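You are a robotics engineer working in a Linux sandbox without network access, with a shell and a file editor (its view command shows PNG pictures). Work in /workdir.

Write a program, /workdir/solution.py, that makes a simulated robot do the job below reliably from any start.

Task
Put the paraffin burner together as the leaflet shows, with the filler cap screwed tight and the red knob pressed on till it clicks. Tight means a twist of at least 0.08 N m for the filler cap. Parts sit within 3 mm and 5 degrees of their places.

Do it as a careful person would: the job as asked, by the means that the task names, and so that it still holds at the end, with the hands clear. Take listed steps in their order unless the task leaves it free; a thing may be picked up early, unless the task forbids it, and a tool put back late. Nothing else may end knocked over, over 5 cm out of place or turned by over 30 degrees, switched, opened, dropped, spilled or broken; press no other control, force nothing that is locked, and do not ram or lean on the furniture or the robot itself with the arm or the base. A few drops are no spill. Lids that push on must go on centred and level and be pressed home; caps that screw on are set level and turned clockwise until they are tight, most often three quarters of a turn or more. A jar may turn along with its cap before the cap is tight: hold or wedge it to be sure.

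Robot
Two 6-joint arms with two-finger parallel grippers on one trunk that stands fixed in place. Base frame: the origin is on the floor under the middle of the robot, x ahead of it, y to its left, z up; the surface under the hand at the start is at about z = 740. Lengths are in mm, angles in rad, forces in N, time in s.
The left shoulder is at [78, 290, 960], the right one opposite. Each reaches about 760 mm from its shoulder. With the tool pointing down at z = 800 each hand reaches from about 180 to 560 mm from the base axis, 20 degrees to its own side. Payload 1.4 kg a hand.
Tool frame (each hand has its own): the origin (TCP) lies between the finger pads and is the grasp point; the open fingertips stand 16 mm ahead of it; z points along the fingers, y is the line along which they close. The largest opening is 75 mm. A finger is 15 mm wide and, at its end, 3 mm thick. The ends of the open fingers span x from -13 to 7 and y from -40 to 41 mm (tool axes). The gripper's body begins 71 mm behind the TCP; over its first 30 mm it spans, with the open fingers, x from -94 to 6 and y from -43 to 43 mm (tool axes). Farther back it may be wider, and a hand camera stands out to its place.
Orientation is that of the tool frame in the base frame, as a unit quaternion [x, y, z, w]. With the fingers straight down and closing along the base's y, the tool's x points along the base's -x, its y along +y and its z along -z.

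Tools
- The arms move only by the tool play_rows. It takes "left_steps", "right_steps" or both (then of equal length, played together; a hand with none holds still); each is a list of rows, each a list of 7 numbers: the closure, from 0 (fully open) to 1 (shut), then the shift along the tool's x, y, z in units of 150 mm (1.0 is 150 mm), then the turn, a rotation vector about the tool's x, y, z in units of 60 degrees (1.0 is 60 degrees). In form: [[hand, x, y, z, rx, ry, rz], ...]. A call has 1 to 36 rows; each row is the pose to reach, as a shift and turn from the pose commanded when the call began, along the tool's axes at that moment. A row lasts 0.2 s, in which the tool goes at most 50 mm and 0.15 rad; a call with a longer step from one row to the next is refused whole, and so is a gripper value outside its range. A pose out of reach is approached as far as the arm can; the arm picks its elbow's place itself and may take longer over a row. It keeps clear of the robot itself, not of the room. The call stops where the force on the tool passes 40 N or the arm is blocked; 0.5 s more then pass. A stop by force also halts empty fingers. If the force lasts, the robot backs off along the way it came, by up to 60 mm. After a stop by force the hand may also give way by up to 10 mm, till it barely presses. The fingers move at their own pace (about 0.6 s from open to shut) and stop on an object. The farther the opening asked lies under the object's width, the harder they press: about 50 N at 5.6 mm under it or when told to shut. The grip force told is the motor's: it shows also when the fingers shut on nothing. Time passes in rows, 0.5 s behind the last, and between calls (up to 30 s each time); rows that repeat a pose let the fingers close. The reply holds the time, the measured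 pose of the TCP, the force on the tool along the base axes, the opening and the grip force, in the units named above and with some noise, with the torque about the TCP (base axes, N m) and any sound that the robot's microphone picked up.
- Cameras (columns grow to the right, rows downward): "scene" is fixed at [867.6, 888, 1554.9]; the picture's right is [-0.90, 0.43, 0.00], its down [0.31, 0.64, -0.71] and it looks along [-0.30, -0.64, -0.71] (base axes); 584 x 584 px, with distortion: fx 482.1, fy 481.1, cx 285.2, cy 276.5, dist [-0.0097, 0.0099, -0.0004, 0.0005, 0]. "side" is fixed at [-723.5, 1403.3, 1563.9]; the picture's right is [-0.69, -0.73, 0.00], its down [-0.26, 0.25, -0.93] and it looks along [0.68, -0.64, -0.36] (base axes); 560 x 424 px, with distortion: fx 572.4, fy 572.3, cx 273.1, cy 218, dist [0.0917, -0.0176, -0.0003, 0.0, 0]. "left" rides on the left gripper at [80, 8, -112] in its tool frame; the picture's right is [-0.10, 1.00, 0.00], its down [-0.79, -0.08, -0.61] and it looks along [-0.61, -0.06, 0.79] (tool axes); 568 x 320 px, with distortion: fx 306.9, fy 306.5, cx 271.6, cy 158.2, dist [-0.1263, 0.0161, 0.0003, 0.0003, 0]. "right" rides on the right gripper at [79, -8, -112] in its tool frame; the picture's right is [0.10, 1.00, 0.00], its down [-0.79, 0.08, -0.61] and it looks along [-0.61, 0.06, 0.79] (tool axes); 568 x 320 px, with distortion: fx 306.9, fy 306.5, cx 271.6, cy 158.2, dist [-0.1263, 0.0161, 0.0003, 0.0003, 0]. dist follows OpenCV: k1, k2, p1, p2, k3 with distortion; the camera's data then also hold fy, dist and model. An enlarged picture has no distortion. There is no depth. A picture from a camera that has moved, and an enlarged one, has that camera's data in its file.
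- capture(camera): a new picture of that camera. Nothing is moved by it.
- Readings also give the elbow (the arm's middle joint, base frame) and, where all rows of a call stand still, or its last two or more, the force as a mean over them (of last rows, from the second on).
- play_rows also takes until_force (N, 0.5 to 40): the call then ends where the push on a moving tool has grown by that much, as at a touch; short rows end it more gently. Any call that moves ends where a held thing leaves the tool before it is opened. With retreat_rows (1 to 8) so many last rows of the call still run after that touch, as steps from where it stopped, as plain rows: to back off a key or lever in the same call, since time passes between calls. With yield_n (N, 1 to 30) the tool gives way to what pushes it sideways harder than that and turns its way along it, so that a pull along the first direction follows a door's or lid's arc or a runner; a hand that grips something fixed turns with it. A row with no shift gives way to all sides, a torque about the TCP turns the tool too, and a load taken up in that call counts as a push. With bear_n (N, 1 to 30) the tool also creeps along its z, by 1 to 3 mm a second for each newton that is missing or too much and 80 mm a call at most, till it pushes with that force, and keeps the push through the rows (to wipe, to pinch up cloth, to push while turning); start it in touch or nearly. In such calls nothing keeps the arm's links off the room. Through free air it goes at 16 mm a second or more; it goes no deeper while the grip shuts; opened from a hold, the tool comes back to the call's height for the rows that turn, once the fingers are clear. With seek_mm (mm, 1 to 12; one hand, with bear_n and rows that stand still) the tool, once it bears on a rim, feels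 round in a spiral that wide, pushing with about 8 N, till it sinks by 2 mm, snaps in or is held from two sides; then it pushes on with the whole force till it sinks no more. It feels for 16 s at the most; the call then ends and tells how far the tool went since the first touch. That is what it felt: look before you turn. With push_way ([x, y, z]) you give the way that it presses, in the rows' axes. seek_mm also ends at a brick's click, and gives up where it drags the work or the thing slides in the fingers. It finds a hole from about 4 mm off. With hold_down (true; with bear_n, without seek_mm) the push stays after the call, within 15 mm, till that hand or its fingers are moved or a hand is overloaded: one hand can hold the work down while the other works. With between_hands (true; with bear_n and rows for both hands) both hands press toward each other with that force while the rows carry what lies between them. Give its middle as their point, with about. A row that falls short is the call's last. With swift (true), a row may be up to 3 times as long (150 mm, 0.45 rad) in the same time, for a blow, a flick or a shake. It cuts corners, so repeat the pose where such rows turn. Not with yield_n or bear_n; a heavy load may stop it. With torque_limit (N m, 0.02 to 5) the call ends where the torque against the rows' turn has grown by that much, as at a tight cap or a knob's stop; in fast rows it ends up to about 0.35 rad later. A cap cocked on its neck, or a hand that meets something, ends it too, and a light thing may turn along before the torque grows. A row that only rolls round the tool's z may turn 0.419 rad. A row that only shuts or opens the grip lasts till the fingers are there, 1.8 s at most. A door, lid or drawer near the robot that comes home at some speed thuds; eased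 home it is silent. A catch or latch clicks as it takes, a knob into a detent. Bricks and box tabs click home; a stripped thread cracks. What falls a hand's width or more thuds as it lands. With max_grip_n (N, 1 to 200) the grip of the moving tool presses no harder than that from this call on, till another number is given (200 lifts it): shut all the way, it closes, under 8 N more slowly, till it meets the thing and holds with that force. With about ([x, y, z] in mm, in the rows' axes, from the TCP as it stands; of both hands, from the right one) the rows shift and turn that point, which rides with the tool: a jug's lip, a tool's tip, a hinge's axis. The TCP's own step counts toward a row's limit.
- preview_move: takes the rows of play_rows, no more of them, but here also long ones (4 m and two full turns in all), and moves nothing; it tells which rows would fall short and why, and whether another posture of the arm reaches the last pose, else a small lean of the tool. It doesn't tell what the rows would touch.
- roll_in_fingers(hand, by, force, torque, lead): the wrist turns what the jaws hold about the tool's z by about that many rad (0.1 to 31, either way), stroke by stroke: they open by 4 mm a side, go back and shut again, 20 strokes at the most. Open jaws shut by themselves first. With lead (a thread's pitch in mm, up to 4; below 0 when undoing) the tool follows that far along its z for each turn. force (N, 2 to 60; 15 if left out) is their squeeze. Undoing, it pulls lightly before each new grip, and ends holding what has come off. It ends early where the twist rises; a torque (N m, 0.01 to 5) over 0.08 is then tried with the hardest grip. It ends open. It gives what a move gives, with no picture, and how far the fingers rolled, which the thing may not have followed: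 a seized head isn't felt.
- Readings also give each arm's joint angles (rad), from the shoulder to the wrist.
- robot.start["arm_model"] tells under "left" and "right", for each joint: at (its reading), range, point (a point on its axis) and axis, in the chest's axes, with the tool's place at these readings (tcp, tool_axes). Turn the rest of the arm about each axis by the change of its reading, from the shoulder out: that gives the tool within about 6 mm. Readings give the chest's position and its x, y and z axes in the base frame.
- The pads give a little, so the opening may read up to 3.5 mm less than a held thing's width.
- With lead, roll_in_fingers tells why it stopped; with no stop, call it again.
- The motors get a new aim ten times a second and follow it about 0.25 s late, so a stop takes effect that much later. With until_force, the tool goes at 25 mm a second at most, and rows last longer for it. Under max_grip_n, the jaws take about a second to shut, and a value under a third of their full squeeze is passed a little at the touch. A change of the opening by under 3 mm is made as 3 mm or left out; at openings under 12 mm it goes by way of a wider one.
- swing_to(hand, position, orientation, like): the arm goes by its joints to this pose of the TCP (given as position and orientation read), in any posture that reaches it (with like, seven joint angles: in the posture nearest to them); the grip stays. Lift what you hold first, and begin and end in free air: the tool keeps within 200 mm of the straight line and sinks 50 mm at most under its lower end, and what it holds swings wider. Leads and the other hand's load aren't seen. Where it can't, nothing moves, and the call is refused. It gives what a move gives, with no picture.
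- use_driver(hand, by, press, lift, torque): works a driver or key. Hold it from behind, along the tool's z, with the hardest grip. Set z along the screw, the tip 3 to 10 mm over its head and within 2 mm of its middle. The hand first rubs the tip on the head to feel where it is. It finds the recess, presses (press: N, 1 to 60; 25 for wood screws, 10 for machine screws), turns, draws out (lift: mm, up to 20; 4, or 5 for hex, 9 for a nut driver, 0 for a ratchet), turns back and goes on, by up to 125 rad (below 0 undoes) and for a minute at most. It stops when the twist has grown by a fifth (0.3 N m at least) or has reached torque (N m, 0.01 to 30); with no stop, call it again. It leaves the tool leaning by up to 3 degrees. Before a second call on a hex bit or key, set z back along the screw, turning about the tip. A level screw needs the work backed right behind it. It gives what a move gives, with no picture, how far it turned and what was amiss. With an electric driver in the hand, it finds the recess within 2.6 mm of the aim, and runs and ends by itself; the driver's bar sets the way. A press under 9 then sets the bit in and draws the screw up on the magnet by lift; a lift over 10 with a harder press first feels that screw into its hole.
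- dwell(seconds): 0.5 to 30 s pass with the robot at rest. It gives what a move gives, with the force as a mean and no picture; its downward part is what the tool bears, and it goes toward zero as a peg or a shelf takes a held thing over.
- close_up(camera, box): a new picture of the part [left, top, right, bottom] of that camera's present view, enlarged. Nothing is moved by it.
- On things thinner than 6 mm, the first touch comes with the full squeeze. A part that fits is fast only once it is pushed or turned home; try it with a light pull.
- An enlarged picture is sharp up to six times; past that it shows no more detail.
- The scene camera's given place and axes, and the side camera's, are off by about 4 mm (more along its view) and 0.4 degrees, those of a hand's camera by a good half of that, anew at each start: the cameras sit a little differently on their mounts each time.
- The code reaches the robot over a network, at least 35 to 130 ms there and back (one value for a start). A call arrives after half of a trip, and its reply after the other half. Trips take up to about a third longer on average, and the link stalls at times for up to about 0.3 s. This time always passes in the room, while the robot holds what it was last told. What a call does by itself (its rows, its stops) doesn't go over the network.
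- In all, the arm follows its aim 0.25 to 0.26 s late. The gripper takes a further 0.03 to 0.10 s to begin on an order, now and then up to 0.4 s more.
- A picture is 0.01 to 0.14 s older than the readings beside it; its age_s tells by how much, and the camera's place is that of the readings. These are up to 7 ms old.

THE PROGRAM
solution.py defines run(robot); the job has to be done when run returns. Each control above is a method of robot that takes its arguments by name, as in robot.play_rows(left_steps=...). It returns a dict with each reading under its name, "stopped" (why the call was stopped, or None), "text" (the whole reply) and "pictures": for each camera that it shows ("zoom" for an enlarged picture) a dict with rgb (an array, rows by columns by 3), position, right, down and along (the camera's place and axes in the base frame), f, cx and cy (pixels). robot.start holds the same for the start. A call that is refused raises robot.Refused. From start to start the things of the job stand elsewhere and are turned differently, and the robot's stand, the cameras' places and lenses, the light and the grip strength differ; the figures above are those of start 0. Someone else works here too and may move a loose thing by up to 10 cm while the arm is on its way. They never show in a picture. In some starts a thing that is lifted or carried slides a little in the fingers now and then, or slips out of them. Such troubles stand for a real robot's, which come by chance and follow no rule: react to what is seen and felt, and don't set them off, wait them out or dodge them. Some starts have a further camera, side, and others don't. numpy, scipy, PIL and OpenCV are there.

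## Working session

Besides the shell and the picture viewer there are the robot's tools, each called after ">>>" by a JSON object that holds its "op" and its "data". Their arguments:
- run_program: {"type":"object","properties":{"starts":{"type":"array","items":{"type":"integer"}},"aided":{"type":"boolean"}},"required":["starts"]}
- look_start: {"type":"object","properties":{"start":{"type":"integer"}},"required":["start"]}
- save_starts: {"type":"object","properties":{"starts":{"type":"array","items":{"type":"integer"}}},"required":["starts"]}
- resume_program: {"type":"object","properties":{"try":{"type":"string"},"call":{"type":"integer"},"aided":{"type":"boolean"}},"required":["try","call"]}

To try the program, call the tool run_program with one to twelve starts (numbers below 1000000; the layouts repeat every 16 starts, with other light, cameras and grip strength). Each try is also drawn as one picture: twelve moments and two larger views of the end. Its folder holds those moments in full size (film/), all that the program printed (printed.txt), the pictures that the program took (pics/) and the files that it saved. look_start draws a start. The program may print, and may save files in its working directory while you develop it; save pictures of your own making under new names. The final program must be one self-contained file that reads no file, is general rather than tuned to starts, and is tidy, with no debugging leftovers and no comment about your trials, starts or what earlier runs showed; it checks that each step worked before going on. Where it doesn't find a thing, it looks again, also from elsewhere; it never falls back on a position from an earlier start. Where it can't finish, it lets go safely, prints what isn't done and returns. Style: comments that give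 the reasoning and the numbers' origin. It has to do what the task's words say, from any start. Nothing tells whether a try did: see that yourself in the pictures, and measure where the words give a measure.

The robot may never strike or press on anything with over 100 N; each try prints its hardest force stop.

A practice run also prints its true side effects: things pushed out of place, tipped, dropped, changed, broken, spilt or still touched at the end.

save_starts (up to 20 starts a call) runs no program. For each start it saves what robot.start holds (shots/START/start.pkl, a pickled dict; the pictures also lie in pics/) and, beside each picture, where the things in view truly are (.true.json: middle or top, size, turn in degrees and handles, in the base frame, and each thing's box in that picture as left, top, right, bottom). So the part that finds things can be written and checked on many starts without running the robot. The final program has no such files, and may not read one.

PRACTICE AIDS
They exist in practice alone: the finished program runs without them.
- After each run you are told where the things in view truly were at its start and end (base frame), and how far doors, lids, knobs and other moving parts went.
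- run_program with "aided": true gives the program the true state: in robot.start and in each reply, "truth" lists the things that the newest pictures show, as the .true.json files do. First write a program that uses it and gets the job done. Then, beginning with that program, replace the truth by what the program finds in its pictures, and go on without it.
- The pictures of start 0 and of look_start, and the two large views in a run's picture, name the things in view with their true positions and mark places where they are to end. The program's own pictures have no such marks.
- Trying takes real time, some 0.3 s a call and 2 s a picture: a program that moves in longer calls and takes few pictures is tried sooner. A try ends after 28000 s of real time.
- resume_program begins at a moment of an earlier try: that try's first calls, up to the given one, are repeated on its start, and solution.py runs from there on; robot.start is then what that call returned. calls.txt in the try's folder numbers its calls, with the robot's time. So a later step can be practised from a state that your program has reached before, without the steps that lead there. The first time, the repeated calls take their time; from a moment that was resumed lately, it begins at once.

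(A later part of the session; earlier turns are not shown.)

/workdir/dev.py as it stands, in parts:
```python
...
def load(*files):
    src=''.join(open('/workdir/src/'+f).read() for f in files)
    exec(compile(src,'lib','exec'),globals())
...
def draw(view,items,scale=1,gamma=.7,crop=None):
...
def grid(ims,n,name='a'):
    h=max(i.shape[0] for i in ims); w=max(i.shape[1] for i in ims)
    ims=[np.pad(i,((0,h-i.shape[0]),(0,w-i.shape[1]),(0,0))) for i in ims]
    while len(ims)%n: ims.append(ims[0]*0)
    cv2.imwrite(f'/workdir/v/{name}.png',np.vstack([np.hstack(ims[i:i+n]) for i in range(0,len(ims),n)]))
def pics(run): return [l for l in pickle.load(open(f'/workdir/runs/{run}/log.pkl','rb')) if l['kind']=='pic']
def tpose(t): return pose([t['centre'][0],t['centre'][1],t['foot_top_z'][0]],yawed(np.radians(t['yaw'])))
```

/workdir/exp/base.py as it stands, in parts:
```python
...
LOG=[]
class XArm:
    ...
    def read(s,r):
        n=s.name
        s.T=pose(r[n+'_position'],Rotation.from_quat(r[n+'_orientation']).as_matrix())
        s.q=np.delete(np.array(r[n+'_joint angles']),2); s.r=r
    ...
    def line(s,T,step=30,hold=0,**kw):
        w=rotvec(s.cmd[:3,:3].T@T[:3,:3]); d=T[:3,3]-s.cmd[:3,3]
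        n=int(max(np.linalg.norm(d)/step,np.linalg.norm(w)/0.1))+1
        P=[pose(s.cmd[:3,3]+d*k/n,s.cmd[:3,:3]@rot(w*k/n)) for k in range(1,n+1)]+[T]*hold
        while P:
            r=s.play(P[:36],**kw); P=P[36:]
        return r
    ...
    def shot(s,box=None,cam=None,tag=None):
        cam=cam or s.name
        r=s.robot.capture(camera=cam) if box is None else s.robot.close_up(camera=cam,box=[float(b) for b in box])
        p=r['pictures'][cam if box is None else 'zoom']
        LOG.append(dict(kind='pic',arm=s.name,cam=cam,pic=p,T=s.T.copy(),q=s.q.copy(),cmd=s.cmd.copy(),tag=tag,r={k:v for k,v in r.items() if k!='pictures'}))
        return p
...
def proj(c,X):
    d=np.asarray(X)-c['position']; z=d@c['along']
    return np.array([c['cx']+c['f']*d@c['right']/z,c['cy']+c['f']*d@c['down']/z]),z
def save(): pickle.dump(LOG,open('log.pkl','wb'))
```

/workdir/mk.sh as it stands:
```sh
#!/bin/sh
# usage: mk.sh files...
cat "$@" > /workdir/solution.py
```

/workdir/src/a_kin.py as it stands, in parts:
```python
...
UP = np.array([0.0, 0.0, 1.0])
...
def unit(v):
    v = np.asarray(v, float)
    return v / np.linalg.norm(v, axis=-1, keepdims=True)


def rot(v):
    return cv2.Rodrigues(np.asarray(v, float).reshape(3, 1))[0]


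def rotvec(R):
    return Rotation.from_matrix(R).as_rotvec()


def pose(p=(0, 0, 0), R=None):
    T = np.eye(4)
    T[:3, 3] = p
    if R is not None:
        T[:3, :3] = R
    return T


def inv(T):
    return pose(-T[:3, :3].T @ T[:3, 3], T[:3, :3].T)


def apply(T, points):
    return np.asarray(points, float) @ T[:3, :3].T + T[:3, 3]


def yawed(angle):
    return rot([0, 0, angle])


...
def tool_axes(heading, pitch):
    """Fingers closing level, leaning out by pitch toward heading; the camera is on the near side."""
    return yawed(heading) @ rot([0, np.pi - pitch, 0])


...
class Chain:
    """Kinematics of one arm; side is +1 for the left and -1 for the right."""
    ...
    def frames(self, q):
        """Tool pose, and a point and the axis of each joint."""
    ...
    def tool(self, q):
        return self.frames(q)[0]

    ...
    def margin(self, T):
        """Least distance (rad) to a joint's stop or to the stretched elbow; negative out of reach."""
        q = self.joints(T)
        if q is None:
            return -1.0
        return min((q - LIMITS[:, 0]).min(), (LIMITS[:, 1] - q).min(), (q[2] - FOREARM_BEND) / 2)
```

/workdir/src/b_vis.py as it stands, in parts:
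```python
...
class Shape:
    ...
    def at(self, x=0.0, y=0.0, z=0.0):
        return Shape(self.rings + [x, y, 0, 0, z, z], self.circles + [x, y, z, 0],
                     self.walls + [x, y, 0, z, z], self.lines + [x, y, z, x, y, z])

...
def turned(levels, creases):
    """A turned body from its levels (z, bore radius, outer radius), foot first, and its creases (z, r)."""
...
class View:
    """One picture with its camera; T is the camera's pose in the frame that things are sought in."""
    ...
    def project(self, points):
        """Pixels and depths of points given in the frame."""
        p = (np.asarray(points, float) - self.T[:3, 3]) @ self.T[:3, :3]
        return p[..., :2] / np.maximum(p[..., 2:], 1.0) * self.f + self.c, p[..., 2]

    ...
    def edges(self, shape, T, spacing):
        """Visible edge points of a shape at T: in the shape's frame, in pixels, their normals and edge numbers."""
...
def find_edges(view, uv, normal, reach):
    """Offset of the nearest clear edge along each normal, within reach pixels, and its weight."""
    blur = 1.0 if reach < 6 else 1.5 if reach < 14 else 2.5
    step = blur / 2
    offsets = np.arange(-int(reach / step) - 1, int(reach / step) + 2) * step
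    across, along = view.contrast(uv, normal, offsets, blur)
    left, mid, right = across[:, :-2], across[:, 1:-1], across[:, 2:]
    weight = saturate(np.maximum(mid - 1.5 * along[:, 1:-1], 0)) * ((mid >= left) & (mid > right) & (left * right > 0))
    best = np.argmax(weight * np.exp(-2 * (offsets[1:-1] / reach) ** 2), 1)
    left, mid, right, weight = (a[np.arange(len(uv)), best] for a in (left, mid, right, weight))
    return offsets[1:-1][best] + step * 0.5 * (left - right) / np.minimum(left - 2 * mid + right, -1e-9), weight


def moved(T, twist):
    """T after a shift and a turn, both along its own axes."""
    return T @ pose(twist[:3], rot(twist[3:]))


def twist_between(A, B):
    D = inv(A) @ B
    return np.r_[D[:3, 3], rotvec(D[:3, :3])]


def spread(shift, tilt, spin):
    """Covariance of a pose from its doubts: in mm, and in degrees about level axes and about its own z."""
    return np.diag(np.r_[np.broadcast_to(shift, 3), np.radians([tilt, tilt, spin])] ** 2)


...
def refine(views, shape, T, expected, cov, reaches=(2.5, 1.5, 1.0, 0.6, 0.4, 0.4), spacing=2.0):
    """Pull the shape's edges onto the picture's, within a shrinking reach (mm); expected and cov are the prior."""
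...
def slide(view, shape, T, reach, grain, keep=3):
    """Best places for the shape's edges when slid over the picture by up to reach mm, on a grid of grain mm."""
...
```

```bash
cd /workdir; cat >> dev.py <<'E'
def locate0(view,shape,T,reach=30,cov=None,scales=(-.06,0,.06),spins=(0,),grain=1.2,top=4,**kw):
    cov=spread(20,5,5) if cov is None else cov
    eye=view.T[:3,3]; C=[]
    for s in scales:
      for sp in spins:
        T1=T@pose(R=yawed(sp)); T1[:3,3]+=s*(T[:3,3]-eye)
        for sc,a,b,mid in slide(view,shape,T1,reach,grain,2):
            T2=T1.copy(); T2[:3,3]+=(b-a)*np.linalg.norm(mid-eye)
            R=rot(np.cross(a,b)); T3=pose(eye+R@(T1[:3,3]-eye),R@T1[:3,:3])
            C.append((sc,T3))
    C.sort(key=lambda c:-c[0])
    F=[refine([view],shape,c[1],T,cov,reaches=(4,2.5,1.5,1,.6,.4,.4),**kw) for c in C[:top]]
    return max(F,key=lambda f:f.support)
def bundle(make,par,free,obs,reach=.5,iters=6,verbose=True,prior=None):
    """obs: list of [view,T]; fits the free parameters and all poses"""
    for it in range(iters):
        shape=make(par); n=len(free)
        Hs=np.zeros((n,n)); gs=np.zeros(n); sup=[]
        for o in obs:
            view,T=o[:2]; cov=o[2] if len(o)>2 else spread(20,5,5)
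            f=refine([view],shape,T,T,cov,reaches=(reach,)); o[1]=T=f.T; sup.append(f.support)
            eye=apply(inv(T),view.T[:3,3])
            pts,uv,normal,edge=view.edges(shape,T,1.5)
            depth=view.project(apply(T,pts))[1]; px=max(reach*view.f[0]/np.median(depth),2.)
            off,w=find_edges(view,uv,normal,px); w=w/(1+(off/(.4*px))**2)**2/px**2
            nn=normal*view.f/depth[:,None]
            pull=np.c_[nn,-(nn*(uv-view.c)/view.f).sum(1)]@view.T[:3,:3].T@T[:3,:3]
            J=np.c_[pull,np.cross(pts,pull)]
            A=np.zeros((len(pts),n)); nc=len(shape.circles); nl=len(shape.lines)
            for k,name in enumerate(free):
                s2=make({**par,name:par[name]+1e-3})
                dc=(s2.circles-shape.circles)/1e-3; dw=(s2.walls-shape.walls)/1e-3; dl=(s2.lines-shape.lines)/1e-3
                d=np.zeros_like(pts); m=edge<nc; e=edge[m]
                d[m]=dc[e,:3]+dc[e,3:]*np.c_[unit(pts[m,:2]-shape.circles[e,:2]),np.zeros(m.sum())]
                m=(edge>=nc)&(edge<nc+nl); e=edge[m]-nc; d[m]=(dl[e,:3]+dl[e,3:])/2
                m=edge>=nc+nl; e=(edge[m]-nc-nl)//2
                d[m,:2]=dw[e,:2]+dw[e,2:3]*unit(pts[m,:2]-shape.walls[e,:2])
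                A[:,k]=(d*pull).sum(1)
            Hp=J.T@(J*w[:,None])+np.linalg.inv(cov); B=A.T@(J*w[:,None]); K=B@np.linalg.inv(Hp)
            Hs+=A.T@(A*w[:,None])-K@B.T; gs+=A.T@(w*off)-K@(J.T@(w*off))
        d=np.linalg.solve(Hs+np.eye(n)*3,gs)
        for k,name in enumerate(free): par[name]+=d[k]
    if verbose: print('support',np.mean(sup).round(3),{k:round(float(par[k]),2) for k in free})
    return par
def edge_stats(shape,obs,reach=.6):
    S={}
    for o in obs:
        view,T=o[:2]
        pts,uv,normal,edge=view.edges(shape,T,1.5)
        depth=view.project(apply(T,pts))[1]; k=view.f[0]/np.median(depth); px=max(reach*k,2.)
        off,w=find_edges(view,uv,normal,px)
        for e in np.unique(edge): S.setdefault(e,[]).append(np.c_[off[edge==e]/k,w[edge==e]])
    nc=len(shape.circles); nl=len(shape.lines)
    for e in sorted(S):
        a=np.vstack(S[e]); d=shape.circles[e] if e<nc else shape.lines[e-nc] if e<nc+nl else shape.walls[(e-nc-nl)//2]
        if e>=nc+nl and (e-nc-nl)%2: continue
        print(e,d,len(a),'w %.2f  mean %.2f rms %.2f'%(a[:,1].mean(),np.average(a[:,0],weights=a[:,1]+1e-9),np.sqrt(np.average(a[:,0]**2,weights=a[:,1]+1e-9))))
E
cat > /tmp/t.py <<'E'
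exec(open('/workdir/dev.py').read())
par=dict(R=90,zt=54,zs=46,rt=83,zb=4,sR=76,sr=11,sz=78,sb=7,sbz=76.5,st=8.5,nR=64,nr=12,nz=68,nd=9,nt=10.5,nc=66.5,pR=64,pb=8,pbz=60,pr=3,pz=72,cr=15,cz=92,ccz=91,cct=14,ur=11.5,uz=103,ucz=101,ut=9.5,ud=8)
def tank(p):
    g=type('P',(),p)
    s=turned([(g.zb,0,g.R),(g.zs,0,g.R),(g.zt,0,g.rt)],[(g.zb,g.R),(g.zs,g.R),(g.zt,g.rt)])
    s+=turned([(g.zt,0,g.cr),(g.ccz,0,g.cr),(g.cz,0,g.cct),(g.cz,0,g.ur),(g.ucz,0,g.ur),(g.uz,0,g.ut)],[(g.zt,g.cr),(g.ccz,g.cr),(g.cz,g.cct),(g.cz,g.ur),(g.ucz,g.ur),(g.uz,g.ut),(g.uz,g.ud)])
    so=turned([(g.zt,g.sb,g.sr),(g.sbz,g.sb,g.sr),(g.sz,g.st,g.sr)],[(g.zt,g.sr),(g.sz,g.sr),(g.sz,g.st),(g.sbz,g.sb)])
    for a in np.radians([90,-30,-150]): s+=so.at(g.sR*np.cos(a),g.sR*np.sin(a))
    s+=turned([(g.zt,0,g.nr),(g.nc,0,g.nr),(g.nz,0,g.nt)],[(g.zt,g.nr),(g.nc,g.nr),(g.nz,g.nd)]).at(0,-g.nR)
    s+=turned([(g.zt,0,g.pb),(g.pbz,0,g.pb),(g.pbz,0,g.pr),(g.pz,0,g.pr)],[(g.zt,g.pb),(g.pbz,g.pb),(g.pbz,g.pr),(g.pz-.5,g.pr)]).at(g.pR*np.cos(np.pi/6),g.pR/2)
    return s
if __name__=='__main__':
    obs=[];S=tank(par)
    t0=time.time()
    for run in ['005_start0','005_start7']:
        for l in pics(run):
            t=[t for t in l['r']['truth'] if 'tank' in t['name']][0]
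            v=View(l['pic']); f=locate0(v,S,tpose(t),35,spins=np.radians([-3,0,3]))
            obs.append([v,f.T]); l['fit']=f
            print('%.2f'%f.support,end=' ')
    print(time.time()-t0)
    pickle.dump([o[1] for o in obs],open('/tmp/T.pkl','wb'))
    grid([draw(obs[i][0],[(S,obs[i][1])],2,crop=560) for i in [0,1,3,5,13,60]],3)
E
python3 /tmp/t.py
```

```text
0.28 0.25 0.26 0.31 0.21 0.29 0.31 0.23 0.36 0.25 0.26 0.25 0.19 0.23 0.22 0.33 0.23 0.28 0.32 0.33 0.34 0.34 0.31 0.33 0.32 0.25 0.32 0.33 0.30 0.29 0.24 0.33 0.26 0.26 0.25 0.24 0.25 0.32 0.22 0.23 0.31 0.22 0.25 0.24 0.27 0.34 0.30 0.36 0.23 0.21 0.27 0.32 0.32 0.23 0.32 0.25 0.24 0.22 0.24 0.24 0.25 0.23 0.27 0.31 0.31 0.27 0.35 0.24 0.32 0.27 0.25 0.23 0.28 0.25 0.23 0.24 0.33 0.35 0.25 0.23 0.23 0.23 0.24 0.24 0.23 0.23 0.24 0.28 0.26 0.29 0.22 0.34 0.33 0.33 0.35 0.30 0.34 0.23 28.304555892944336
```

View /workdir/v/a.png

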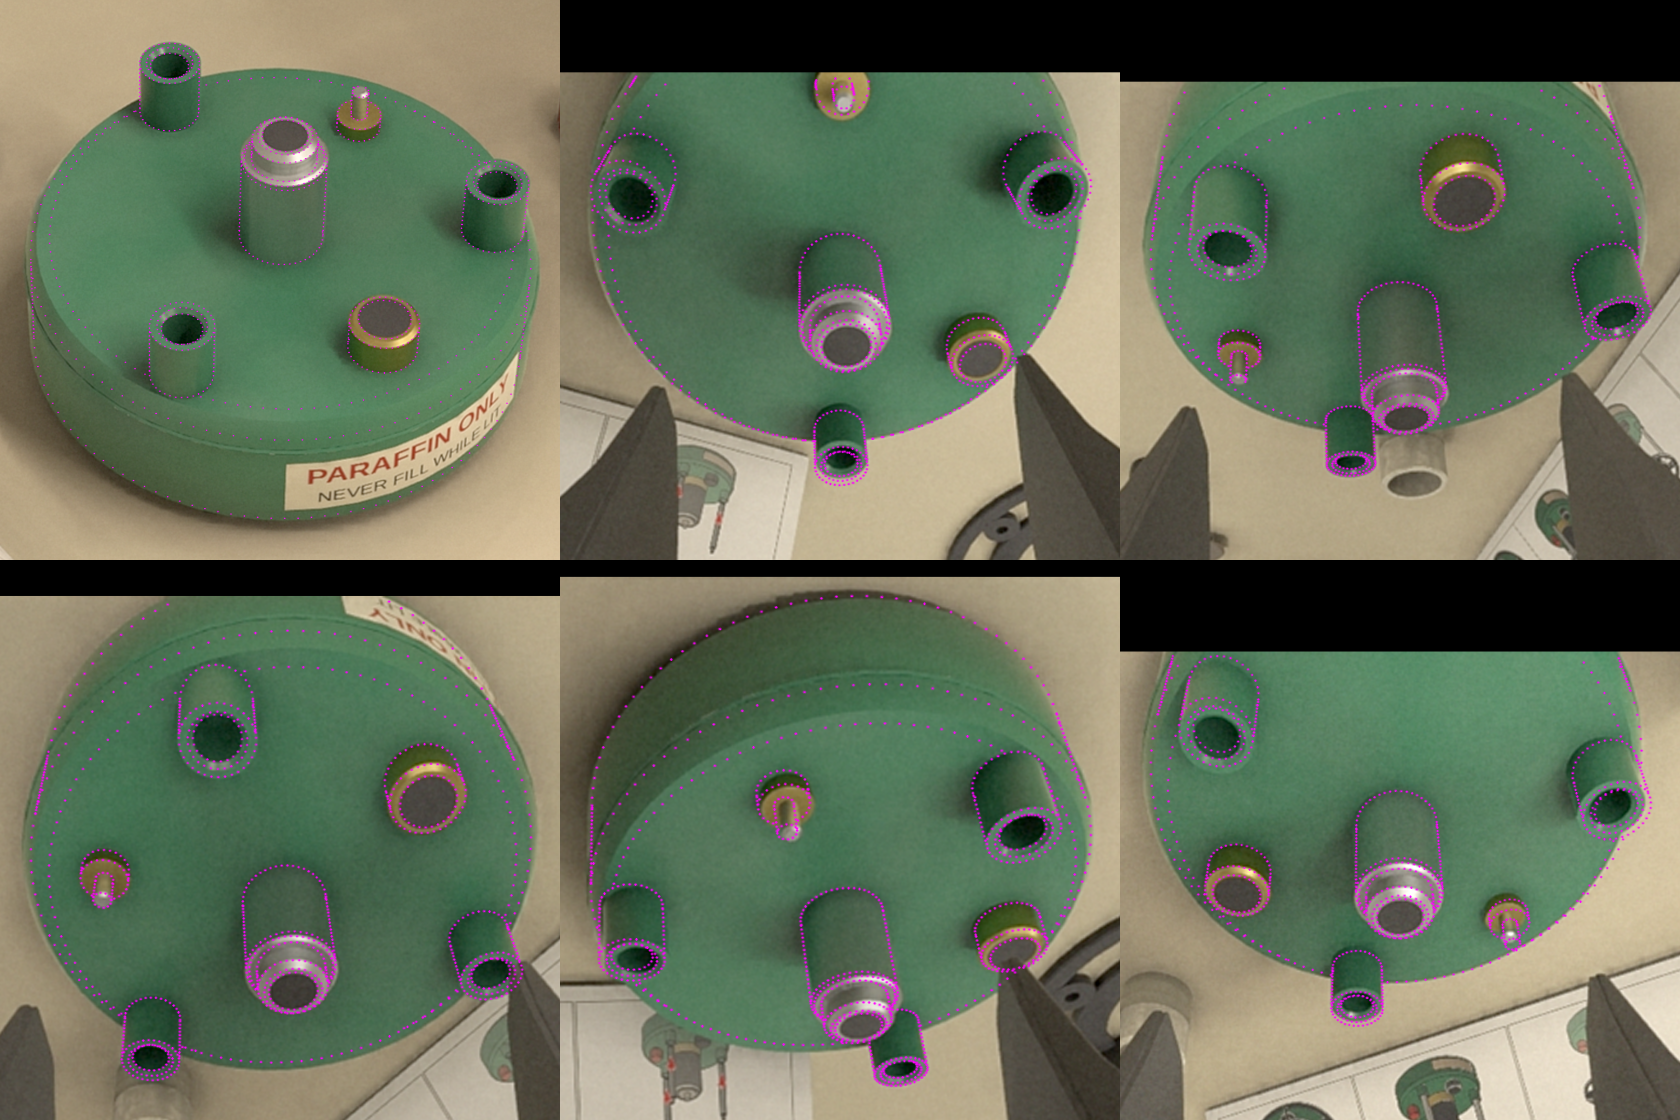

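```bash
cd /workdir; cp /tmp/t.py /tmp/tk.py; cat > /tmp/t2.py <<'E'
__name__='x'
exec(open('/tmp/tk.py').read())
par.update(rt=86,zs=44,zb=4)
Ts=pickle.load(open('/tmp/T.pkl','rb'))
P=pics('005_start0')+pics('005_start7')
obs=[[View(l['pic']),T] for l,T in zip(P,Ts)]
S=tank(par)
for o in obs: o[1]=refine([o[0]],S,o[1],o[1],spread(20,5,5),reaches=(4,2.5,1.5,1,.6)).T
free=[k for k in par if k not in ('sR','uz')]
sub=obs[::2]+[obs[49]]
bundle(tank,par,free,sub,1.5,4); bundle(tank,par,free,sub,.8,4);bundle(tank,par,free,sub,.5,4)
S=tank(par)
edge_stats(S,sub)
pickle.dump(par,open('/tmp/par.pkl','wb'))
grid([draw(obs[i][0],[(S,obs[i][1])],3,crop=800) for i in [0,10]],2)
E
time python3 /tmp/t2.py
```

```text
support 0.539 {'R': 91.06, 'zt': 53.71, 'zs': 43.33, 'rt': 88.0, 'zb': 3.19, 'sr': 11.2, 'sz': 78.28, 'sb': 6.94, 'sbz': 76.73, 'st': 8.35, 'nR': 63.67, 'nr': 12.27, 'nz': 68.19, 'nd': 9.06, 'nt': 10.5, 'nc': 66.3, 'pR': 63.64, 'pb': 8.24, 'pbz': 59.82, 'pr': 2.98, 'pz': 71.42, 'cr': 15.46, 'cz': 92.2, 'ccz': 93.54, 'cct': 14.27, 'ur': 11.55, 'ucz': 100.82, 'ut': 9.9, 'ud': 7.76}
support 0.546 {'R': 91.57, 'zt': 53.68, 'zs': 42.66, 'rt': 88.18, 'zb': 3.66, 'sr': 11.2, 'sz': 78.28, 'sb': 6.95, 'sbz': 76.73, 'st': 8.31, 'nR': 63.67, 'nr': 12.27, 'nz': 68.2, 'nd': 9.06, 'nt': 10.5, 'nc': 66.3, 'pR': 63.65, 'pb': 8.24, 'pbz': 59.84, 'pr': 3.02, 'pz': 71.45, 'cr': 15.5, 'cz': 92.2, 'ccz': 93.59, 'cct': 14.27, 'ur': 11.56, 'ucz': 100.82, 'ut': 9.97, 'ud': 7.77}
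support 0.558 {'R': 91.76, 'zt': 53.67, 'zs': 42.94, 'rt': 88.2, 'zb': 4.54, 'sr': 11.21, 'sz': 78.27, 'sb': 6.96, 'sbz': 76.72, 'st': 8.3, 'nR': 63.67, 'nr': 12.28, 'nz': 68.19, 'nd': 9.06, 'nt': 10.5, 'nc': 66.3, 'pR': 63.66, 'pb': 8.24, 'pbz': 59.83, 'pr': 3.03, 'pz': 71.44, 'cr': 15.51, 'cz': 92.2, 'ccz': 93.59, 'cct': 14.27, 'ur': 11.56, 'ucz': 100.82, 'ut': 9.97, 'ud': 7.78}
0 [ 0.    0.    4.54 91.76] 517 w 0.82  mean 0.06 rms 24.25
1 [ 0.    0.   42.94 91.76] 1737 w 0.62  mean -0.09 rms 69.78
2 [ 0.    0.   53.67 88.2 ] 4379 w 0.74  mean -0.03 rms 57.21
3 [ 0.    0.   53.67 15.51] 1736 w 0.56  mean -0.01 rms 32.04
4 [ 0.    0.   93.59 15.51] 2409 w 0.95  mean -0.04 rms 36.49
7 [  0.     0.   100.82  11.56] 1916 w 0.86  mean -0.01 rms 95.67
8 [  0.     0.   103.     9.97] 2050 w 0.56  mean 0.12 rms 272.40
9 [  0.     0.   103.     7.78] 1600 w 0.94  mean -0.01 rms 32.02
10 [ 0.   76.   53.67 11.21] 1266 w 0.79  mean -0.00 rms 70.39
11 [ 0.   76.   78.27 11.21] 2350 w 0.73  mean -0.03 rms 140.80
12 [ 0.   76.   78.27  8.3 ] 1700 w 0.57  mean 0.09 rms 499.12
13 [ 0.   76.   76.72  6.96] 1356 w 0.98  mean 0.03 rms 17.99
14 [ 65.82 -38.    53.67  11.21] 1017 w 0.78  mean 0.02 rms 62.06
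15 [ 65.82 -38.    78.27  11.21] 2233 w 0.76  mean -0.06 rms 109.45
16 [ 65.82 -38.    78.27   8.3 ] 1628 w 0.64  mean -0.03 rms 349.51
17 [ 65.82 -38.    76.72   6.96] 1257 w 0.99  mean 0.03 rms 0.18
18 [-65.82 -38.    53.67  11.21] 985 w 0.74  mean -0.03 rms 101.86
19 [-65.82 -38.    78.27  11.21] 2316 w 0.74  mean -0.06 rms 63.99
20 [-65.82 -38.    78.27   8.3 ] 1681 w 0.63  mean -0.01 rms 424.33
21 [-65.82 -38.    76.72   6.96] 1366 w 0.97  mean 0.00 rms 5.64
22 [  0.   -63.67  53.67  12.28] 1206 w 0.91  mean 0.08 rms 34.19
23 [  0.   -63.67  66.3   12.28] 2245 w 0.94  mean -0.04 rms 47.28
24 [  0.   -63.67  68.19   9.06] 1778 w 0.98  mean -0.03 rms 2.21
25 [55.13 31.83 53.67  8.24] 796 w 0.88  mean 0.15 rms 94.07
26 [55.13 31.83 59.83  8.24] 1356 w 0.90  mean -0.07 rms 76.29
27 [55.13 31.83 59.83  3.03] 326 w 0.45  mean 0.12 rms 208.42
28 [55.13 31.83 70.94  3.03] 516 w 0.84  mean 0.04 rms 212.41
29 [ 0.    0.   91.76  5.04 42.44] 752 w 0.76  mean 0.05 rms 11.69
31 [ 0.    0.   15.51 54.17 93.09] 1300 w 0.42  mean -0.22 rms 238.29
33 [  0.     0.    11.56  92.7  100.32] 250 w 0.53  mean -0.18 rms 148.81
35 [ 0.   76.   11.21 54.17 76.22] 741 w 0.79  mean -0.24 rms 104.05
37 [ 65.82 -38.    11.21  54.17  76.22] 639 w 0.84  mean -0.14 rms 61.17
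39 [-65.82 -38.    11.21  54.17  76.22] 691 w 0.68  mean -0.19 rms 50.14
41 [  0.   -63.67  12.28  54.17  65.8 ] 340 w 0.73  mean -0.34 rms 175.71
43 [55.13 31.83  8.24 54.17 59.33] 179 w 0.56  mean -0.11 rms 65.94
45 [55.13 31.83  3.03 60.33 70.94] 368 w 0.50  mean -0.33 rms 133.61
real	0m22.390s
user	0m28.708s
sys	0m0.868s
```

View /workdir/v/a.png

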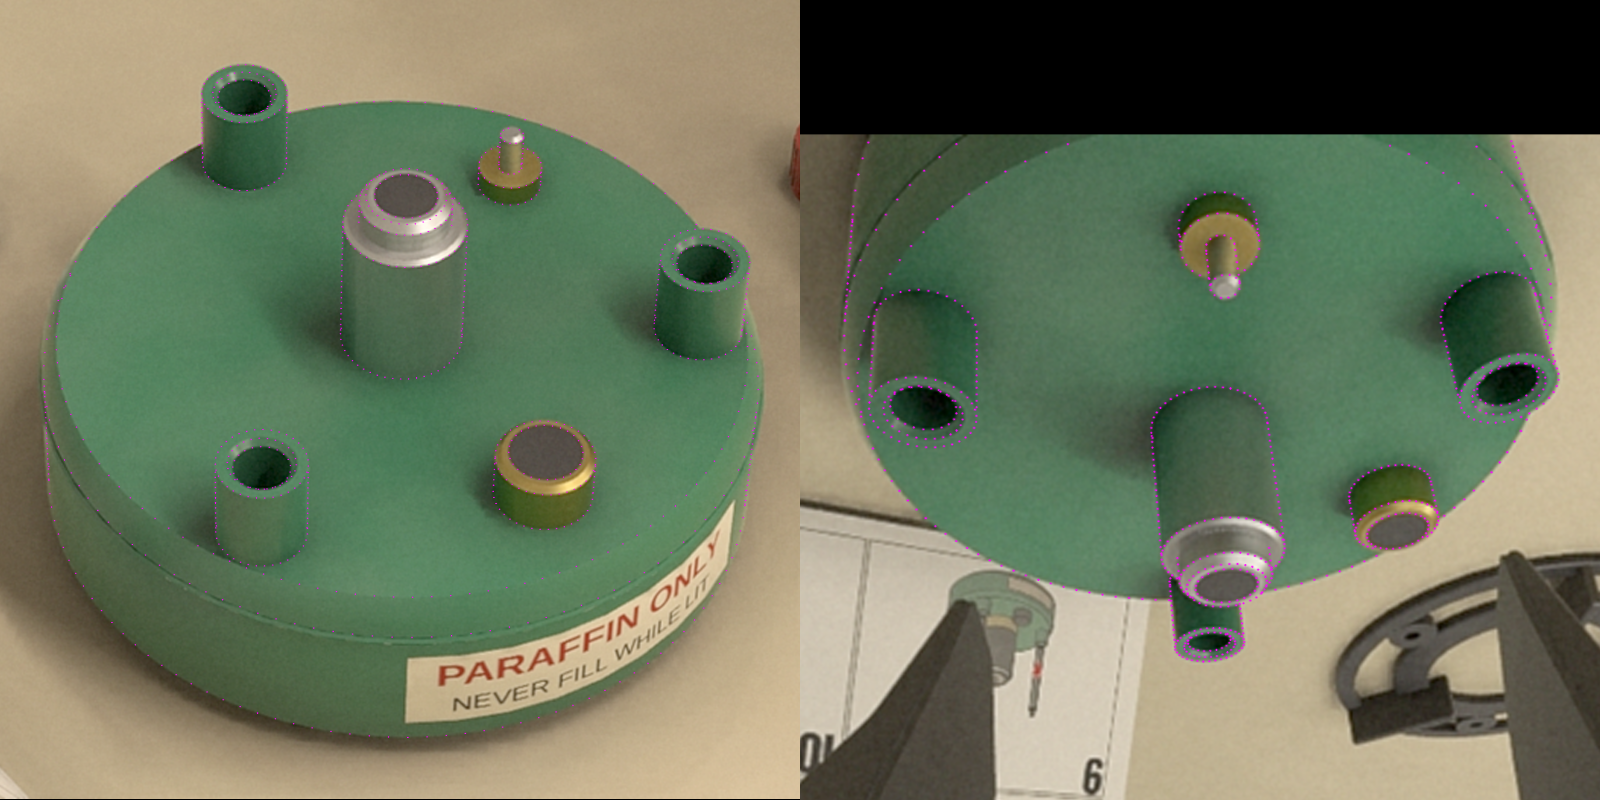

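```bash
cd /workdir; sed -i 's|    return offsets\[1:-1\]\[best\] + step \* 0.5 \* (left - right) / np.minimum(left - 2 \* mid + right, -1e-9), weight|    peak = np.clip(0.5 * (left - right) / np.minimum(left - 2 * mid + right, -1e-9), -1, 1)\n    return offsets[1:-1][best] + step * peak, weight|' src/b_vis.py
cat > /tmp/t3.py <<'E'
__name__='x'
exec(open('/tmp/tk.py').read())
par=pickle.load(open('/tmp/par.pkl','rb')); par.update(ccz=91.5,cz=92.5); S=tank(par)
Ts=pickle.load(open('/tmp/T.pkl','rb'))
P=pics('005_start0')+pics('005_start7')
D=[]
for l,T in zip(P,Ts):
    v=View(l['pic']); f=refine([v],S,T,T,spread(20,5,5),reaches=(4,2.5,1.5,1,.6,.5,.4,.4))
    t=[t for t in l['r']['truth'] if 'tank' in t['name']][0]
    if l['cam']=='scene':
        print('scale',np.linalg.norm(tpose(t)[:3,3]+[0,0,70]-v.T[:3,3])/np.linalg.norm(apply(f.T,[0,0,70])-v.T[:3,3])); continue
    D.append(dict(C=inv(f.T)@v.T,G=v.T,T=l['T'],q=l['q'],tank=tpose(t),sup=f.support,cmd=l['cmd'],cov=f.cov))
o=pickle.load(open('runs/003_start8/z.pkl','rb'))
for i in (0,14):
    _,t,z=o[i]; v=View(z); f=locate0(v,S,tpose(t),40,scales=(0,)); f=refine([v],S,f.T,f.T,spread(100,5,5))
    print('scale',f.support,np.linalg.norm(tpose(t)[:3,3]+[0,0,70]-v.T[:3,3])/np.linalg.norm(apply(f.T,[0,0,70])-v.T[:3,3]))
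pickle.dump(D,open('/tmp/D.pkl','wb'))
for d in D[:16]+D[48:64]:
    M=inv(d['T'])@d['G']; Tt=d['tank']@d['C']@inv(M)
    print('%.2f'%d['sup'],d['q'],Tt[:3,3]-d['T'][:3,3],np.degrees(twist_between(d['T'],Tt)[3:]),M[:3,3])
E
time python3 /tmp/t3.py
```

```text
scale 0.9703077089958526
scale 0.982197090893333
scale 0.49771333037290943 0.9812727709802508
scale 0.5041952625194842 0.972870966895653
0.51 [0.15 0.67 1.14 1.26 1.64 0.9 ] [-3.85 -3.05  4.85] [-2.37 -2.38  3.09] [  78.32    8.35 -112.66]
0.53 [0.19 0.54 1.32 1.16 1.68 0.71] [-5.3  -1.53  5.36] [-2.79 -1.68  2.91] [  78.49    8.57 -112.36]
0.50 [-0.13  0.41  1.61  0.94  1.12 -1.17] [-3.6   4.32  1.58] [0.37 3.23 2.5 ] [  78.22    8.64 -112.29]
0.51 [ 0.11  0.65  1.02  1.42  1.53 -0.62] [-2.32  3.99  9.39] [-2.    2.19  2.94] [  78.13    8.34 -112.54]
0.47 [ 0.02  0.29  1.5   1.14  1.44 -0.54] [-6.02  3.68  6.35] [-1.82  2.42  3.03] [  78.69    8.53 -111.78]
0.54 [0.38 0.4  1.59 0.95 1.98 1.13] [-5.05 -3.15  5.21] [-1.46 -2.94  3.2 ] [  78.35    8.59 -112.71]
0.54 [0.37 0.4  1.61 0.94 1.98 1.12] [-5.73 -5.4   4.89] [-1.39 -2.94  3.4 ] [  78.34    8.91 -112.41]
0.53 [0.4  0.41 1.58 0.96 1.98 1.15] [-4.81 -3.31  5.38] [-1.41 -3.03  3.2 ] [  78.71    8.66 -112.78]
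0.53 [0.38 0.43 1.56 0.96 1.98 1.13] [-5.63 -5.54  5.56] [-1.34 -2.98  3.38] [  78.52    8.68 -112.52]
0.54 [0.39 0.39 1.63 0.95 1.98 1.14] [-5.1  -2.87  4.73] [-1.54 -2.97  3.2 ] [  78.28    8.38 -112.5 ]
0.54 [0.39 0.39 1.56 0.99 1.98 1.14] [-5.78 -5.53  5.73] [-1.29 -2.99  3.34] [  78.09    8.55 -112.62]
0.53 [0.39 0.41 1.63 0.9  1.98 1.14] [-5.56 -5.27  4.86] [-1.35 -2.93  3.39] [  78.24    8.6  -112.83]
0.53 [0.33 0.21 1.69 0.97 1.81 0.72] [-7.66 -2.96  5.26] [-2.68 -1.81  3.03] [  78.39    8.56 -112.35]
0.49 [ 0.01  0.51  1.41  1.07  1.32 -1.02] [-4.04  2.95  5.07] [-0.52  3.12  2.61] [  78.39    8.64 -112.46]
0.51 [-0.13  0.36  1.52  1.09  1.22 -1.11] [-5.25  4.13  3.4 ] [0.05 3.3  2.42] [  78.44    8.75 -112.09]
0.46 [0.13 0.27 1.63 0.97 1.57 0.02] [-7.65  1.74  5.51] [-2.87  0.71  2.65] [  78.4     8.59 -112.25]
0.50 [ 0.09  0.77  1.04  1.12  1.14 -1.11] [-3.8   5.57  5.13] [-2.79 -0.24  0.07] [  78.3     8.83 -112.74]
0.53 [ 0.21  0.7   0.89  1.34  1.44 -0.52] [-5.32  1.31  6.49] [-2.19 -2.01 -0.68] [  78.41    8.8  -112.33]
0.51 [0.51 0.78 1.01 1.14 1.98 1.08] [-5.46 -7.95  4.63] [ 1.71 -2.34 -1.99] [  78.34    8.62 -112.74]
0.52 [0.47 0.57 1.19 1.11 1.8  0.68] [-7.3  -7.92  5.93] [ 0.87 -2.81 -1.46] [  78.22    9.46 -112.21]
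0.52 [ 0.09  0.75  0.91  1.3   1.24 -1.05] [-4.4   3.15  6.02] [-2.66 -0.45  0.08] [  77.98    8.16 -112.82]
0.52 [0.3  0.65 1.07 1.15 1.57 0.02] [-5.99 -2.16  6.16] [-0.95 -2.9  -0.87] [  78.54    7.52 -112.21]
0.52 [0.29 0.65 1.09 1.14 1.57 0.01] [-6.05 -3.62  5.82] [-0.94 -2.88 -0.73] [  78.7     8.39 -112.56]
0.53 [0.32 0.66 1.05 1.15 1.58 0.04] [-5.79 -2.35  6.31] [-0.91 -2.96 -0.98] [  78.3     8.56 -112.7 ]
0.53 [0.3  0.68 1.01 1.17 1.57 0.02] [-6.36 -4.11  6.23] [-0.93 -2.94 -0.75] [  78.54    8.56 -112.68]
0.52 [0.31 0.62 1.13 1.13 1.57 0.02] [-6.12 -2.28  5.9 ] [-0.97 -2.87 -0.94] [  78.1     8.21 -112.38]
0.53 [0.31 0.65 1.02 1.19 1.57 0.02] [-6.47 -3.71  7.07] [-0.88 -2.98 -0.81] [  78.63    8.64 -112.45]
0.53 [0.31 0.64 1.13 1.1  1.57 0.02] [-6.07 -3.18  6.06] [-0.94 -2.9  -0.82] [  78.54    8.41 -112.3 ]
0.51 [ 0.06  0.52  1.43  0.84  1.14 -0.87] [-5.33  3.18  6.6 ] [-2.52 -0.89  0.31] [  78.55    8.48 -112.56]
0.53 [ 0.14  0.56  1.24  1.05  1.31 -0.69] [-5.21  2.95  7.2 ] [-2.46 -1.53 -0.28] [  78.52    8.85 -112.8 ]
0.52 [ 0.05  0.78  0.85  1.35  1.19 -1.17] [-4.23  3.84  6.65] [-2.76 -0.15  0.23] [  78.33    8.89 -112.33]
0.50 [0.55 0.46 1.58 0.7  2.02 0.81] [-7.97 -7.37  6.72] [ 1.04 -2.65 -1.91] [  78.27    8.66 -112.32]
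real	0m6.554s
user	0m6.444s
sys	0m0.295s
```

```bash
cd /workdir; cat > /tmp/t4.py <<'E'
exec(open('/workdir/dev.py').read())
from scipy.optimize import least_squares
D=pickle.load(open('/tmp/D.pkl','rb'))
ch=Chain(1)
def grav(q):
    T,P,A=ch.frames(q)
    coms=[((P[1]+P[2])/2,1.0,2),((P[2]+P[3])/2,.9,3),(P[3],.4,4),(P[4],.4,5),(apply(T,[-35,0,-100]),.7,6)]
    return np.array([sum(m*9.81e-3*np.cross(c-P[j],-UP)@A[j] for c,m,k in coms if k>j) for j in range(6)])
for name,DD in (('0',D[:48]),('7',D[48:])):
    keys=sorted({tuple(d['tank'][:2,3]) for d in DD})
    M=np.mean([inv(ch.tool(d['q']))@d['G'] for d in DD],0); M[:3,:3]=Rotation.from_matrix(M[:3,:3]).as_matrix()
    print(M[:3,3],np.std([(inv(ch.tool(d['q']))@d['G'])[:3,3] for d in DD],0))
    Q=np.array([d['q'] for d in DD]); dq=np.diff(Q,axis=0,prepend=Q[:1]-1e-9)
    G=np.array([grav(q) for q in Q]); 
    s=np.zeros_like(Q); cur=np.zeros(6)
    for i in range(len(Q)):
        cur=np.clip(cur+dq[i]/.003,-1,1); s[i]=cur
    for use in [(0,0),(1,0),(1,1)]:
        def res(x,full=False):
            r=[]
            for i,d in enumerate(DD):
                k=keys.index(tuple(d['tank'][:2,3])); t=x[25+3*k:28+3*k]
                Tk=d['tank']@pose([t[0],t[1],0],yawed(np.radians(t[2])))
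                C=d['C'].copy(); C[:3,3]=(C[:3,3]-[0,0,103])*x[24]+[0,0,103]
                off=np.radians(x[:6]+use[0]*x[6:12]*G[i]+use[1]*x[12:18]*s[i])
                T=ch.tool(d['q']); E=ch.tool(d['q']+off)@inv(T)
                pred=moved(E@d['G'],np.r_[x[18:21],np.radians(x[21:24])])
                W=inv(M)
                a=pred@W; b=Tk@C@W
                r.append(np.r_[b[:3,3]-a[:3,3],np.degrees(rotvec(b[:3,:3]@a[:3,:3].T))])
            r=np.array(r)
            if full: return r
            return np.r_[(r/[.5,.5,.5,.1,.1,.1]).ravel(),x[:6]/3,x[6:18]/2,x[18:21]/2,x[21:24]/.3,x[25:]/.3]
        x=np.zeros(25+3*len(keys)); x[24]=.98
        x=least_squares(res,x,loss='soft_l1').x
        print(name,use,'off',x[:6],'comp',x[6:12],'play',x[12:18],'\n   mount',x[18:24],'scale %.4f'%x[24],'rms',res(x,True).std(0))
    print(G.mean(0),G.std(0))
E
time python3 /tmp/t4.py
```

```text
[  78.4     8.47 -112.47] [0.25 0.23 0.32]
0 (0, 0) off [ 1.58 -0.04  0.15  0.85  3.41 -1.55] comp [ 0.  0.  0. -0.  0.  0.] play [-0.  0.  0. -0. -0. -0.] 
   mount [-0.43 -0.6  -1.96 -0.26 -0.16 -0.07] scale 0.9761 rms [0.34 0.92 0.35 0.07 0.11 0.1 ]
0 (1, 0) off [ 1.48  1.   -2.39  1.01  3.39 -1.51] comp [-0.   -0.06  0.36  0.16 -0.42 -0.03] play [-0.  0.  0. -0. -0. -0.] 
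   mount [-0.53 -0.26 -1.61 -0.23 -0.13 -0.05] scale 0.9762 rms [0.36 0.95 0.34 0.07 0.09 0.1 ]
0 (1, 1) off [ 1.44  0.81 -4.94  1.11  3.4  -1.55] comp [ 0.   -0.03  0.84 -0.06 -0.41  0.05] play [-0.15 -0.03  0.02 -0.01 -0.07 -0.06] 
   mount [-0.51 -0.44 -2.24 -0.28 -0.14 -0.06] scale 0.9776 rms [0.3  0.46 0.3  0.05 0.08 0.06]
[ 0.    7.81  4.99  0.23  0.01 -0.  ] [0.   1.01 0.08 0.11 0.08 0.  ]
[  78.36    8.48 -112.47] [0.37 0.41 0.29]
7 (0, 0) off [ 0.49 -0.44  0.48 -2.73  1.1   0.65] comp [ 0. -0.  0.  0. -0. -0.] play [-0.  0. -0. -0. -0.  0.] 
   mount [ 0.42 -1.36  1.23 -0.19 -0.07 -0.09] scale 0.9731 rms [0.42 0.97 0.75 0.05 0.05 0.12]
7 (1, 0) off [ 0.52 -1.24  1.69 -2.79  1.09  0.71] comp [-0.    0.06 -0.19  0.27  0.28 -0.1 ] play [-0. -0.  0.  0. -0.  0.] 
   mount [ 0.35 -2.    1.25 -0.22 -0.05 -0.07] scale 0.9735 rms [0.45 0.97 0.66 0.05 0.06 0.12]
7 (1, 1) off [ 0.47 -0.83  0.65 -2.68  1.1   0.65] comp [-0.    0.06 -0.07  0.18  0.79  0.  ] play [-0.13 -0.01  0.02  0.01 -0.03 -0.03] 
   mount [ 0.36 -1.33  0.15 -0.29 -0.08 -0.08] scale 0.9753 rms [0.35 0.46 0.62 0.04 0.06 0.09]
[ 0.    9.4   5.11  0.33 -0.03 -0.  ] [0.   0.68 0.07 0.09 0.08 0.  ]
real	0m49.430s
user	0m55.587s
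sys	0m0.057s
```

```bash
cd /workdir; cat > /tmp/t2.py <<'E'
__name__='x'
exec(open('/tmp/tk.py').read())
par=pickle.load(open('/tmp/par.pkl','rb')); k=74/76
for n in par: par[n]= 103-(103-par[n])*k if 'z' in n or n=='nc' else par[n]*k
par.update(cz=93,ccz=92,cct=14)
Ts=pickle.load(open('/tmp/T.pkl','rb'))
P=pics('005_start0')+pics('005_start7')
obs=[[View(l['pic']),T] for l,T in zip(P,Ts)]
def tank2(p):
    s=tank(p); s.circles=np.delete(s.circles,[5,6],0); return s
S=tank2(par)
for o in obs: o[1]=refine([o[0]],S,o[1],o[1],spread(20,5,5),reaches=(4,2.5,1.5,1,.6)).T
free=[k for k in par if k not in ('sR','uz','cz','cct','nt')]
bundle(tank2,par,free,obs[::2]+[obs[49]],.7,4);bundle(tank2,par,free,obs[::2]+[obs[49]],.4,4)
E
python3 /tmp/t2.py
cat > src/c_parts.py <<'E'


# ---------------------------------------------------------------- the burner
# All sizes were measured in enlarged pictures; z counts from each thing's foot.

def around(radius, degrees):
    return radius * np.array([np.cos(np.radians(degrees)), np.sin(np.radians(degrees))])


SOCKETS = [around(74.0, a) for a in (90, 210, 330)]
NECK, SPINDLE = around(62.0, 270), around(62.0, 30)
TANK_BODY = turned([(4, 0, 89.4), (44.5, 0, 89.4), (55, 0, 85.9)], [(44.5, 89.4), (55, 85.9)])
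WICK_TUBE = turned([(55, 0, 15.1), (93, 0, 15.1), (93, 0, 11.3), (100.9, 0, 11.3), (103, 0, 9.6)],
                   [(55, 15.1), (93.5, 15.1), (100.9, 11.3), (103, 7.6)])
SOCKET = turned([(55, 6.8, 10.9), (77.4, 6.8, 10.9), (78.9, 8.1, 10.9)], [(55, 10.9), (78.9, 10.9), (77.4, 6.8)])
FILLER_NECK = turned([(55, 0, 12), (67.3, 0, 12), (69, 0, 10.3)], [(55, 12), (67.3, 12), (69.1, 8.8)]).at(*NECK)
KNOB_SPINDLE = turned([(55, 0, 8), (61, 0, 8), (61, 0, 3), (72.3, 0, 3)], [(55, 8), (61, 8), (71.8, 3)]).at(*SPINDLE)
TANK = sum((SOCKET.at(*s) for s in SOCKETS), TANK_BODY + WICK_TUBE + FILLER_NECK + KNOB_SPINDLE)
E
cat > exp/e3.py <<'E'
CAM={'left':np.array([78.4,8.5,-112.5]),'right':np.array([80.4,-7.1,-111.3])}
def view_pose(target,h,pitch,dist,off=np.radians(26)):
    R=tool_axes(h,pitch)
    d=R@np.array([-np.sin(off),0,np.cos(off)])
    return pose(np.array(target)-dist*d-R@np.array([80,0,-112.]),R)
def aim(A,X,size,tag):
    T=A.T; s=A.chain.side
    p=dict(position=apply(T,CAM[A.name]),right=T[:3,:3]@[-.1*s,1,0],down=T[:3,:3]@[-.79,-.08*s,-.61],along=T[:3,:3]@[-.61,-.06*s,.79],f=307,cx=272,cy=158)
    uv,z=proj(p,X); hh=np.clip(size*307/z,27,160)
    v0=np.clip(uv[1]-hh,0,320-2*hh); w=hh*568/320
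    u0=np.clip(uv[0]-w,0,568-2*w)
    A.shot([u0,v0,u0+2*w,v0+2*hh],tag=tag)
def run(robot):
    L=XArm(robot,'left'); R=XArm(robot,'right')
    rng=np.random.default_rng(2)
    things=robot.start['truth']
    L.line(pose([300,300,1000],tool_axes(0,0.3))); R.line(pose([300,-300,1000],tool_axes(0,0.3)))
    for A,other in ((L,R),(R,L)):
        for t in things:
            c=np.array(t['centre']); d=np.linalg.norm(c[:2]-A.chain.base[:2])
            tank='tank' in t['name']; big=tank or 'stand' in t['name'] or 'holder' in t['name']
            if not tank and d>np.linalg.norm(c[:2]-other.chain.base[:2]): continue
            h0=np.arctan2(*(c-A.chain.base)[1::-1])
            n=0
            for k in range(3000):
                T=view_pose(c,h0+rng.uniform(-.9,.9),np.radians(rng.uniform(-10,50)),rng.uniform(170,330)+(60 if big else 0)+(150 if tank and A is R else 0))
                if A.chain.margin(T)<0.1 or T[2,3]<930 or apply(T,[80,0,-112])[2]<940 or apply(T,[80,0,-112])[0]<200 or T[0,3]>640 or (A is R and T[1,3]>80) or (A is L and T[1,3]<-60): continue
                A.line(T); n+=1
                aim(A,c,max(t['size'])*(.55 if big else .6)+14,t)
                if n>=(6 if tank else 2 if 'leg' in t['name'] else 4): break
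        A.line(pose([300,300*A.chain.side,1000],tool_axes(0,0.3)))
    # the left gripper seen by the right camera
    for hl,g in ((0,0),(-1.2,0),(0.9,0.6)):
        L.line(pose([400,130,980],tool_axes(hl,0.2)),grip=g,hold=3)
        R.line(pose([400,-120,1010],tool_axes(1.2,np.radians(50))),grip=g,hold=3)
        R.shot(tag='grip'); LOG[-1]['other']=L.r
        L.shot(tag='own'); LOG[-1]['other']=L.r
        for cam in ('scene','side'):
            c=robot.start['pictures'][cam]; uv,z=proj(c,apply(L.T,[0,0,-110])); hh=190*c['f']/z
            L.shot([max(0,uv[0]-hh),max(0,uv[1]-hh),uv[0]+hh,uv[1]+hh],cam,tag='grip'); LOG[-1]['other']=L.r
    save()
E
./mk.sh src/a_kin.py exp/base.py exp/e3.py
```

```text
support 0.561 {'R': 89.42, 'zt': 54.97, 'zs': 44.81, 'rt': 85.87, 'zb': 7.34, 'sr': 10.91, 'sz': 78.92, 'sb': 6.77, 'sbz': 77.41, 'st': 8.09, 'nR': 62.0, 'nr': 11.96, 'nz': 69.11, 'nd': 8.83, 'nc': 67.27, 'pR': 61.99, 'pb': 8.03, 'pbz': 60.96, 'pr': 2.95, 'pz': 72.29, 'cr': 15.1, 'ccz': 93.83, 'ur': 11.26, 'ucz': 100.88, 'ut': 9.71, 'ud': 7.57}
support 0.561 {'R': 89.46, 'zt': 54.97, 'zs': 44.95, 'rt': 85.87, 'zb': 7.44, 'sr': 10.91, 'sz': 78.92, 'sb': 6.77, 'sbz': 77.41, 'st': 8.09, 'nR': 62.0, 'nr': 11.96, 'nz': 69.11, 'nd': 8.83, 'nc': 67.27, 'pR': 61.99, 'pb': 8.03, 'pbz': 60.97, 'pr': 2.95, 'pz': 72.29, 'cr': 15.1, 'ccz': 93.84, 'ur': 11.26, 'ucz': 100.88, 'ut': 9.71, 'ud': 7.57}
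```

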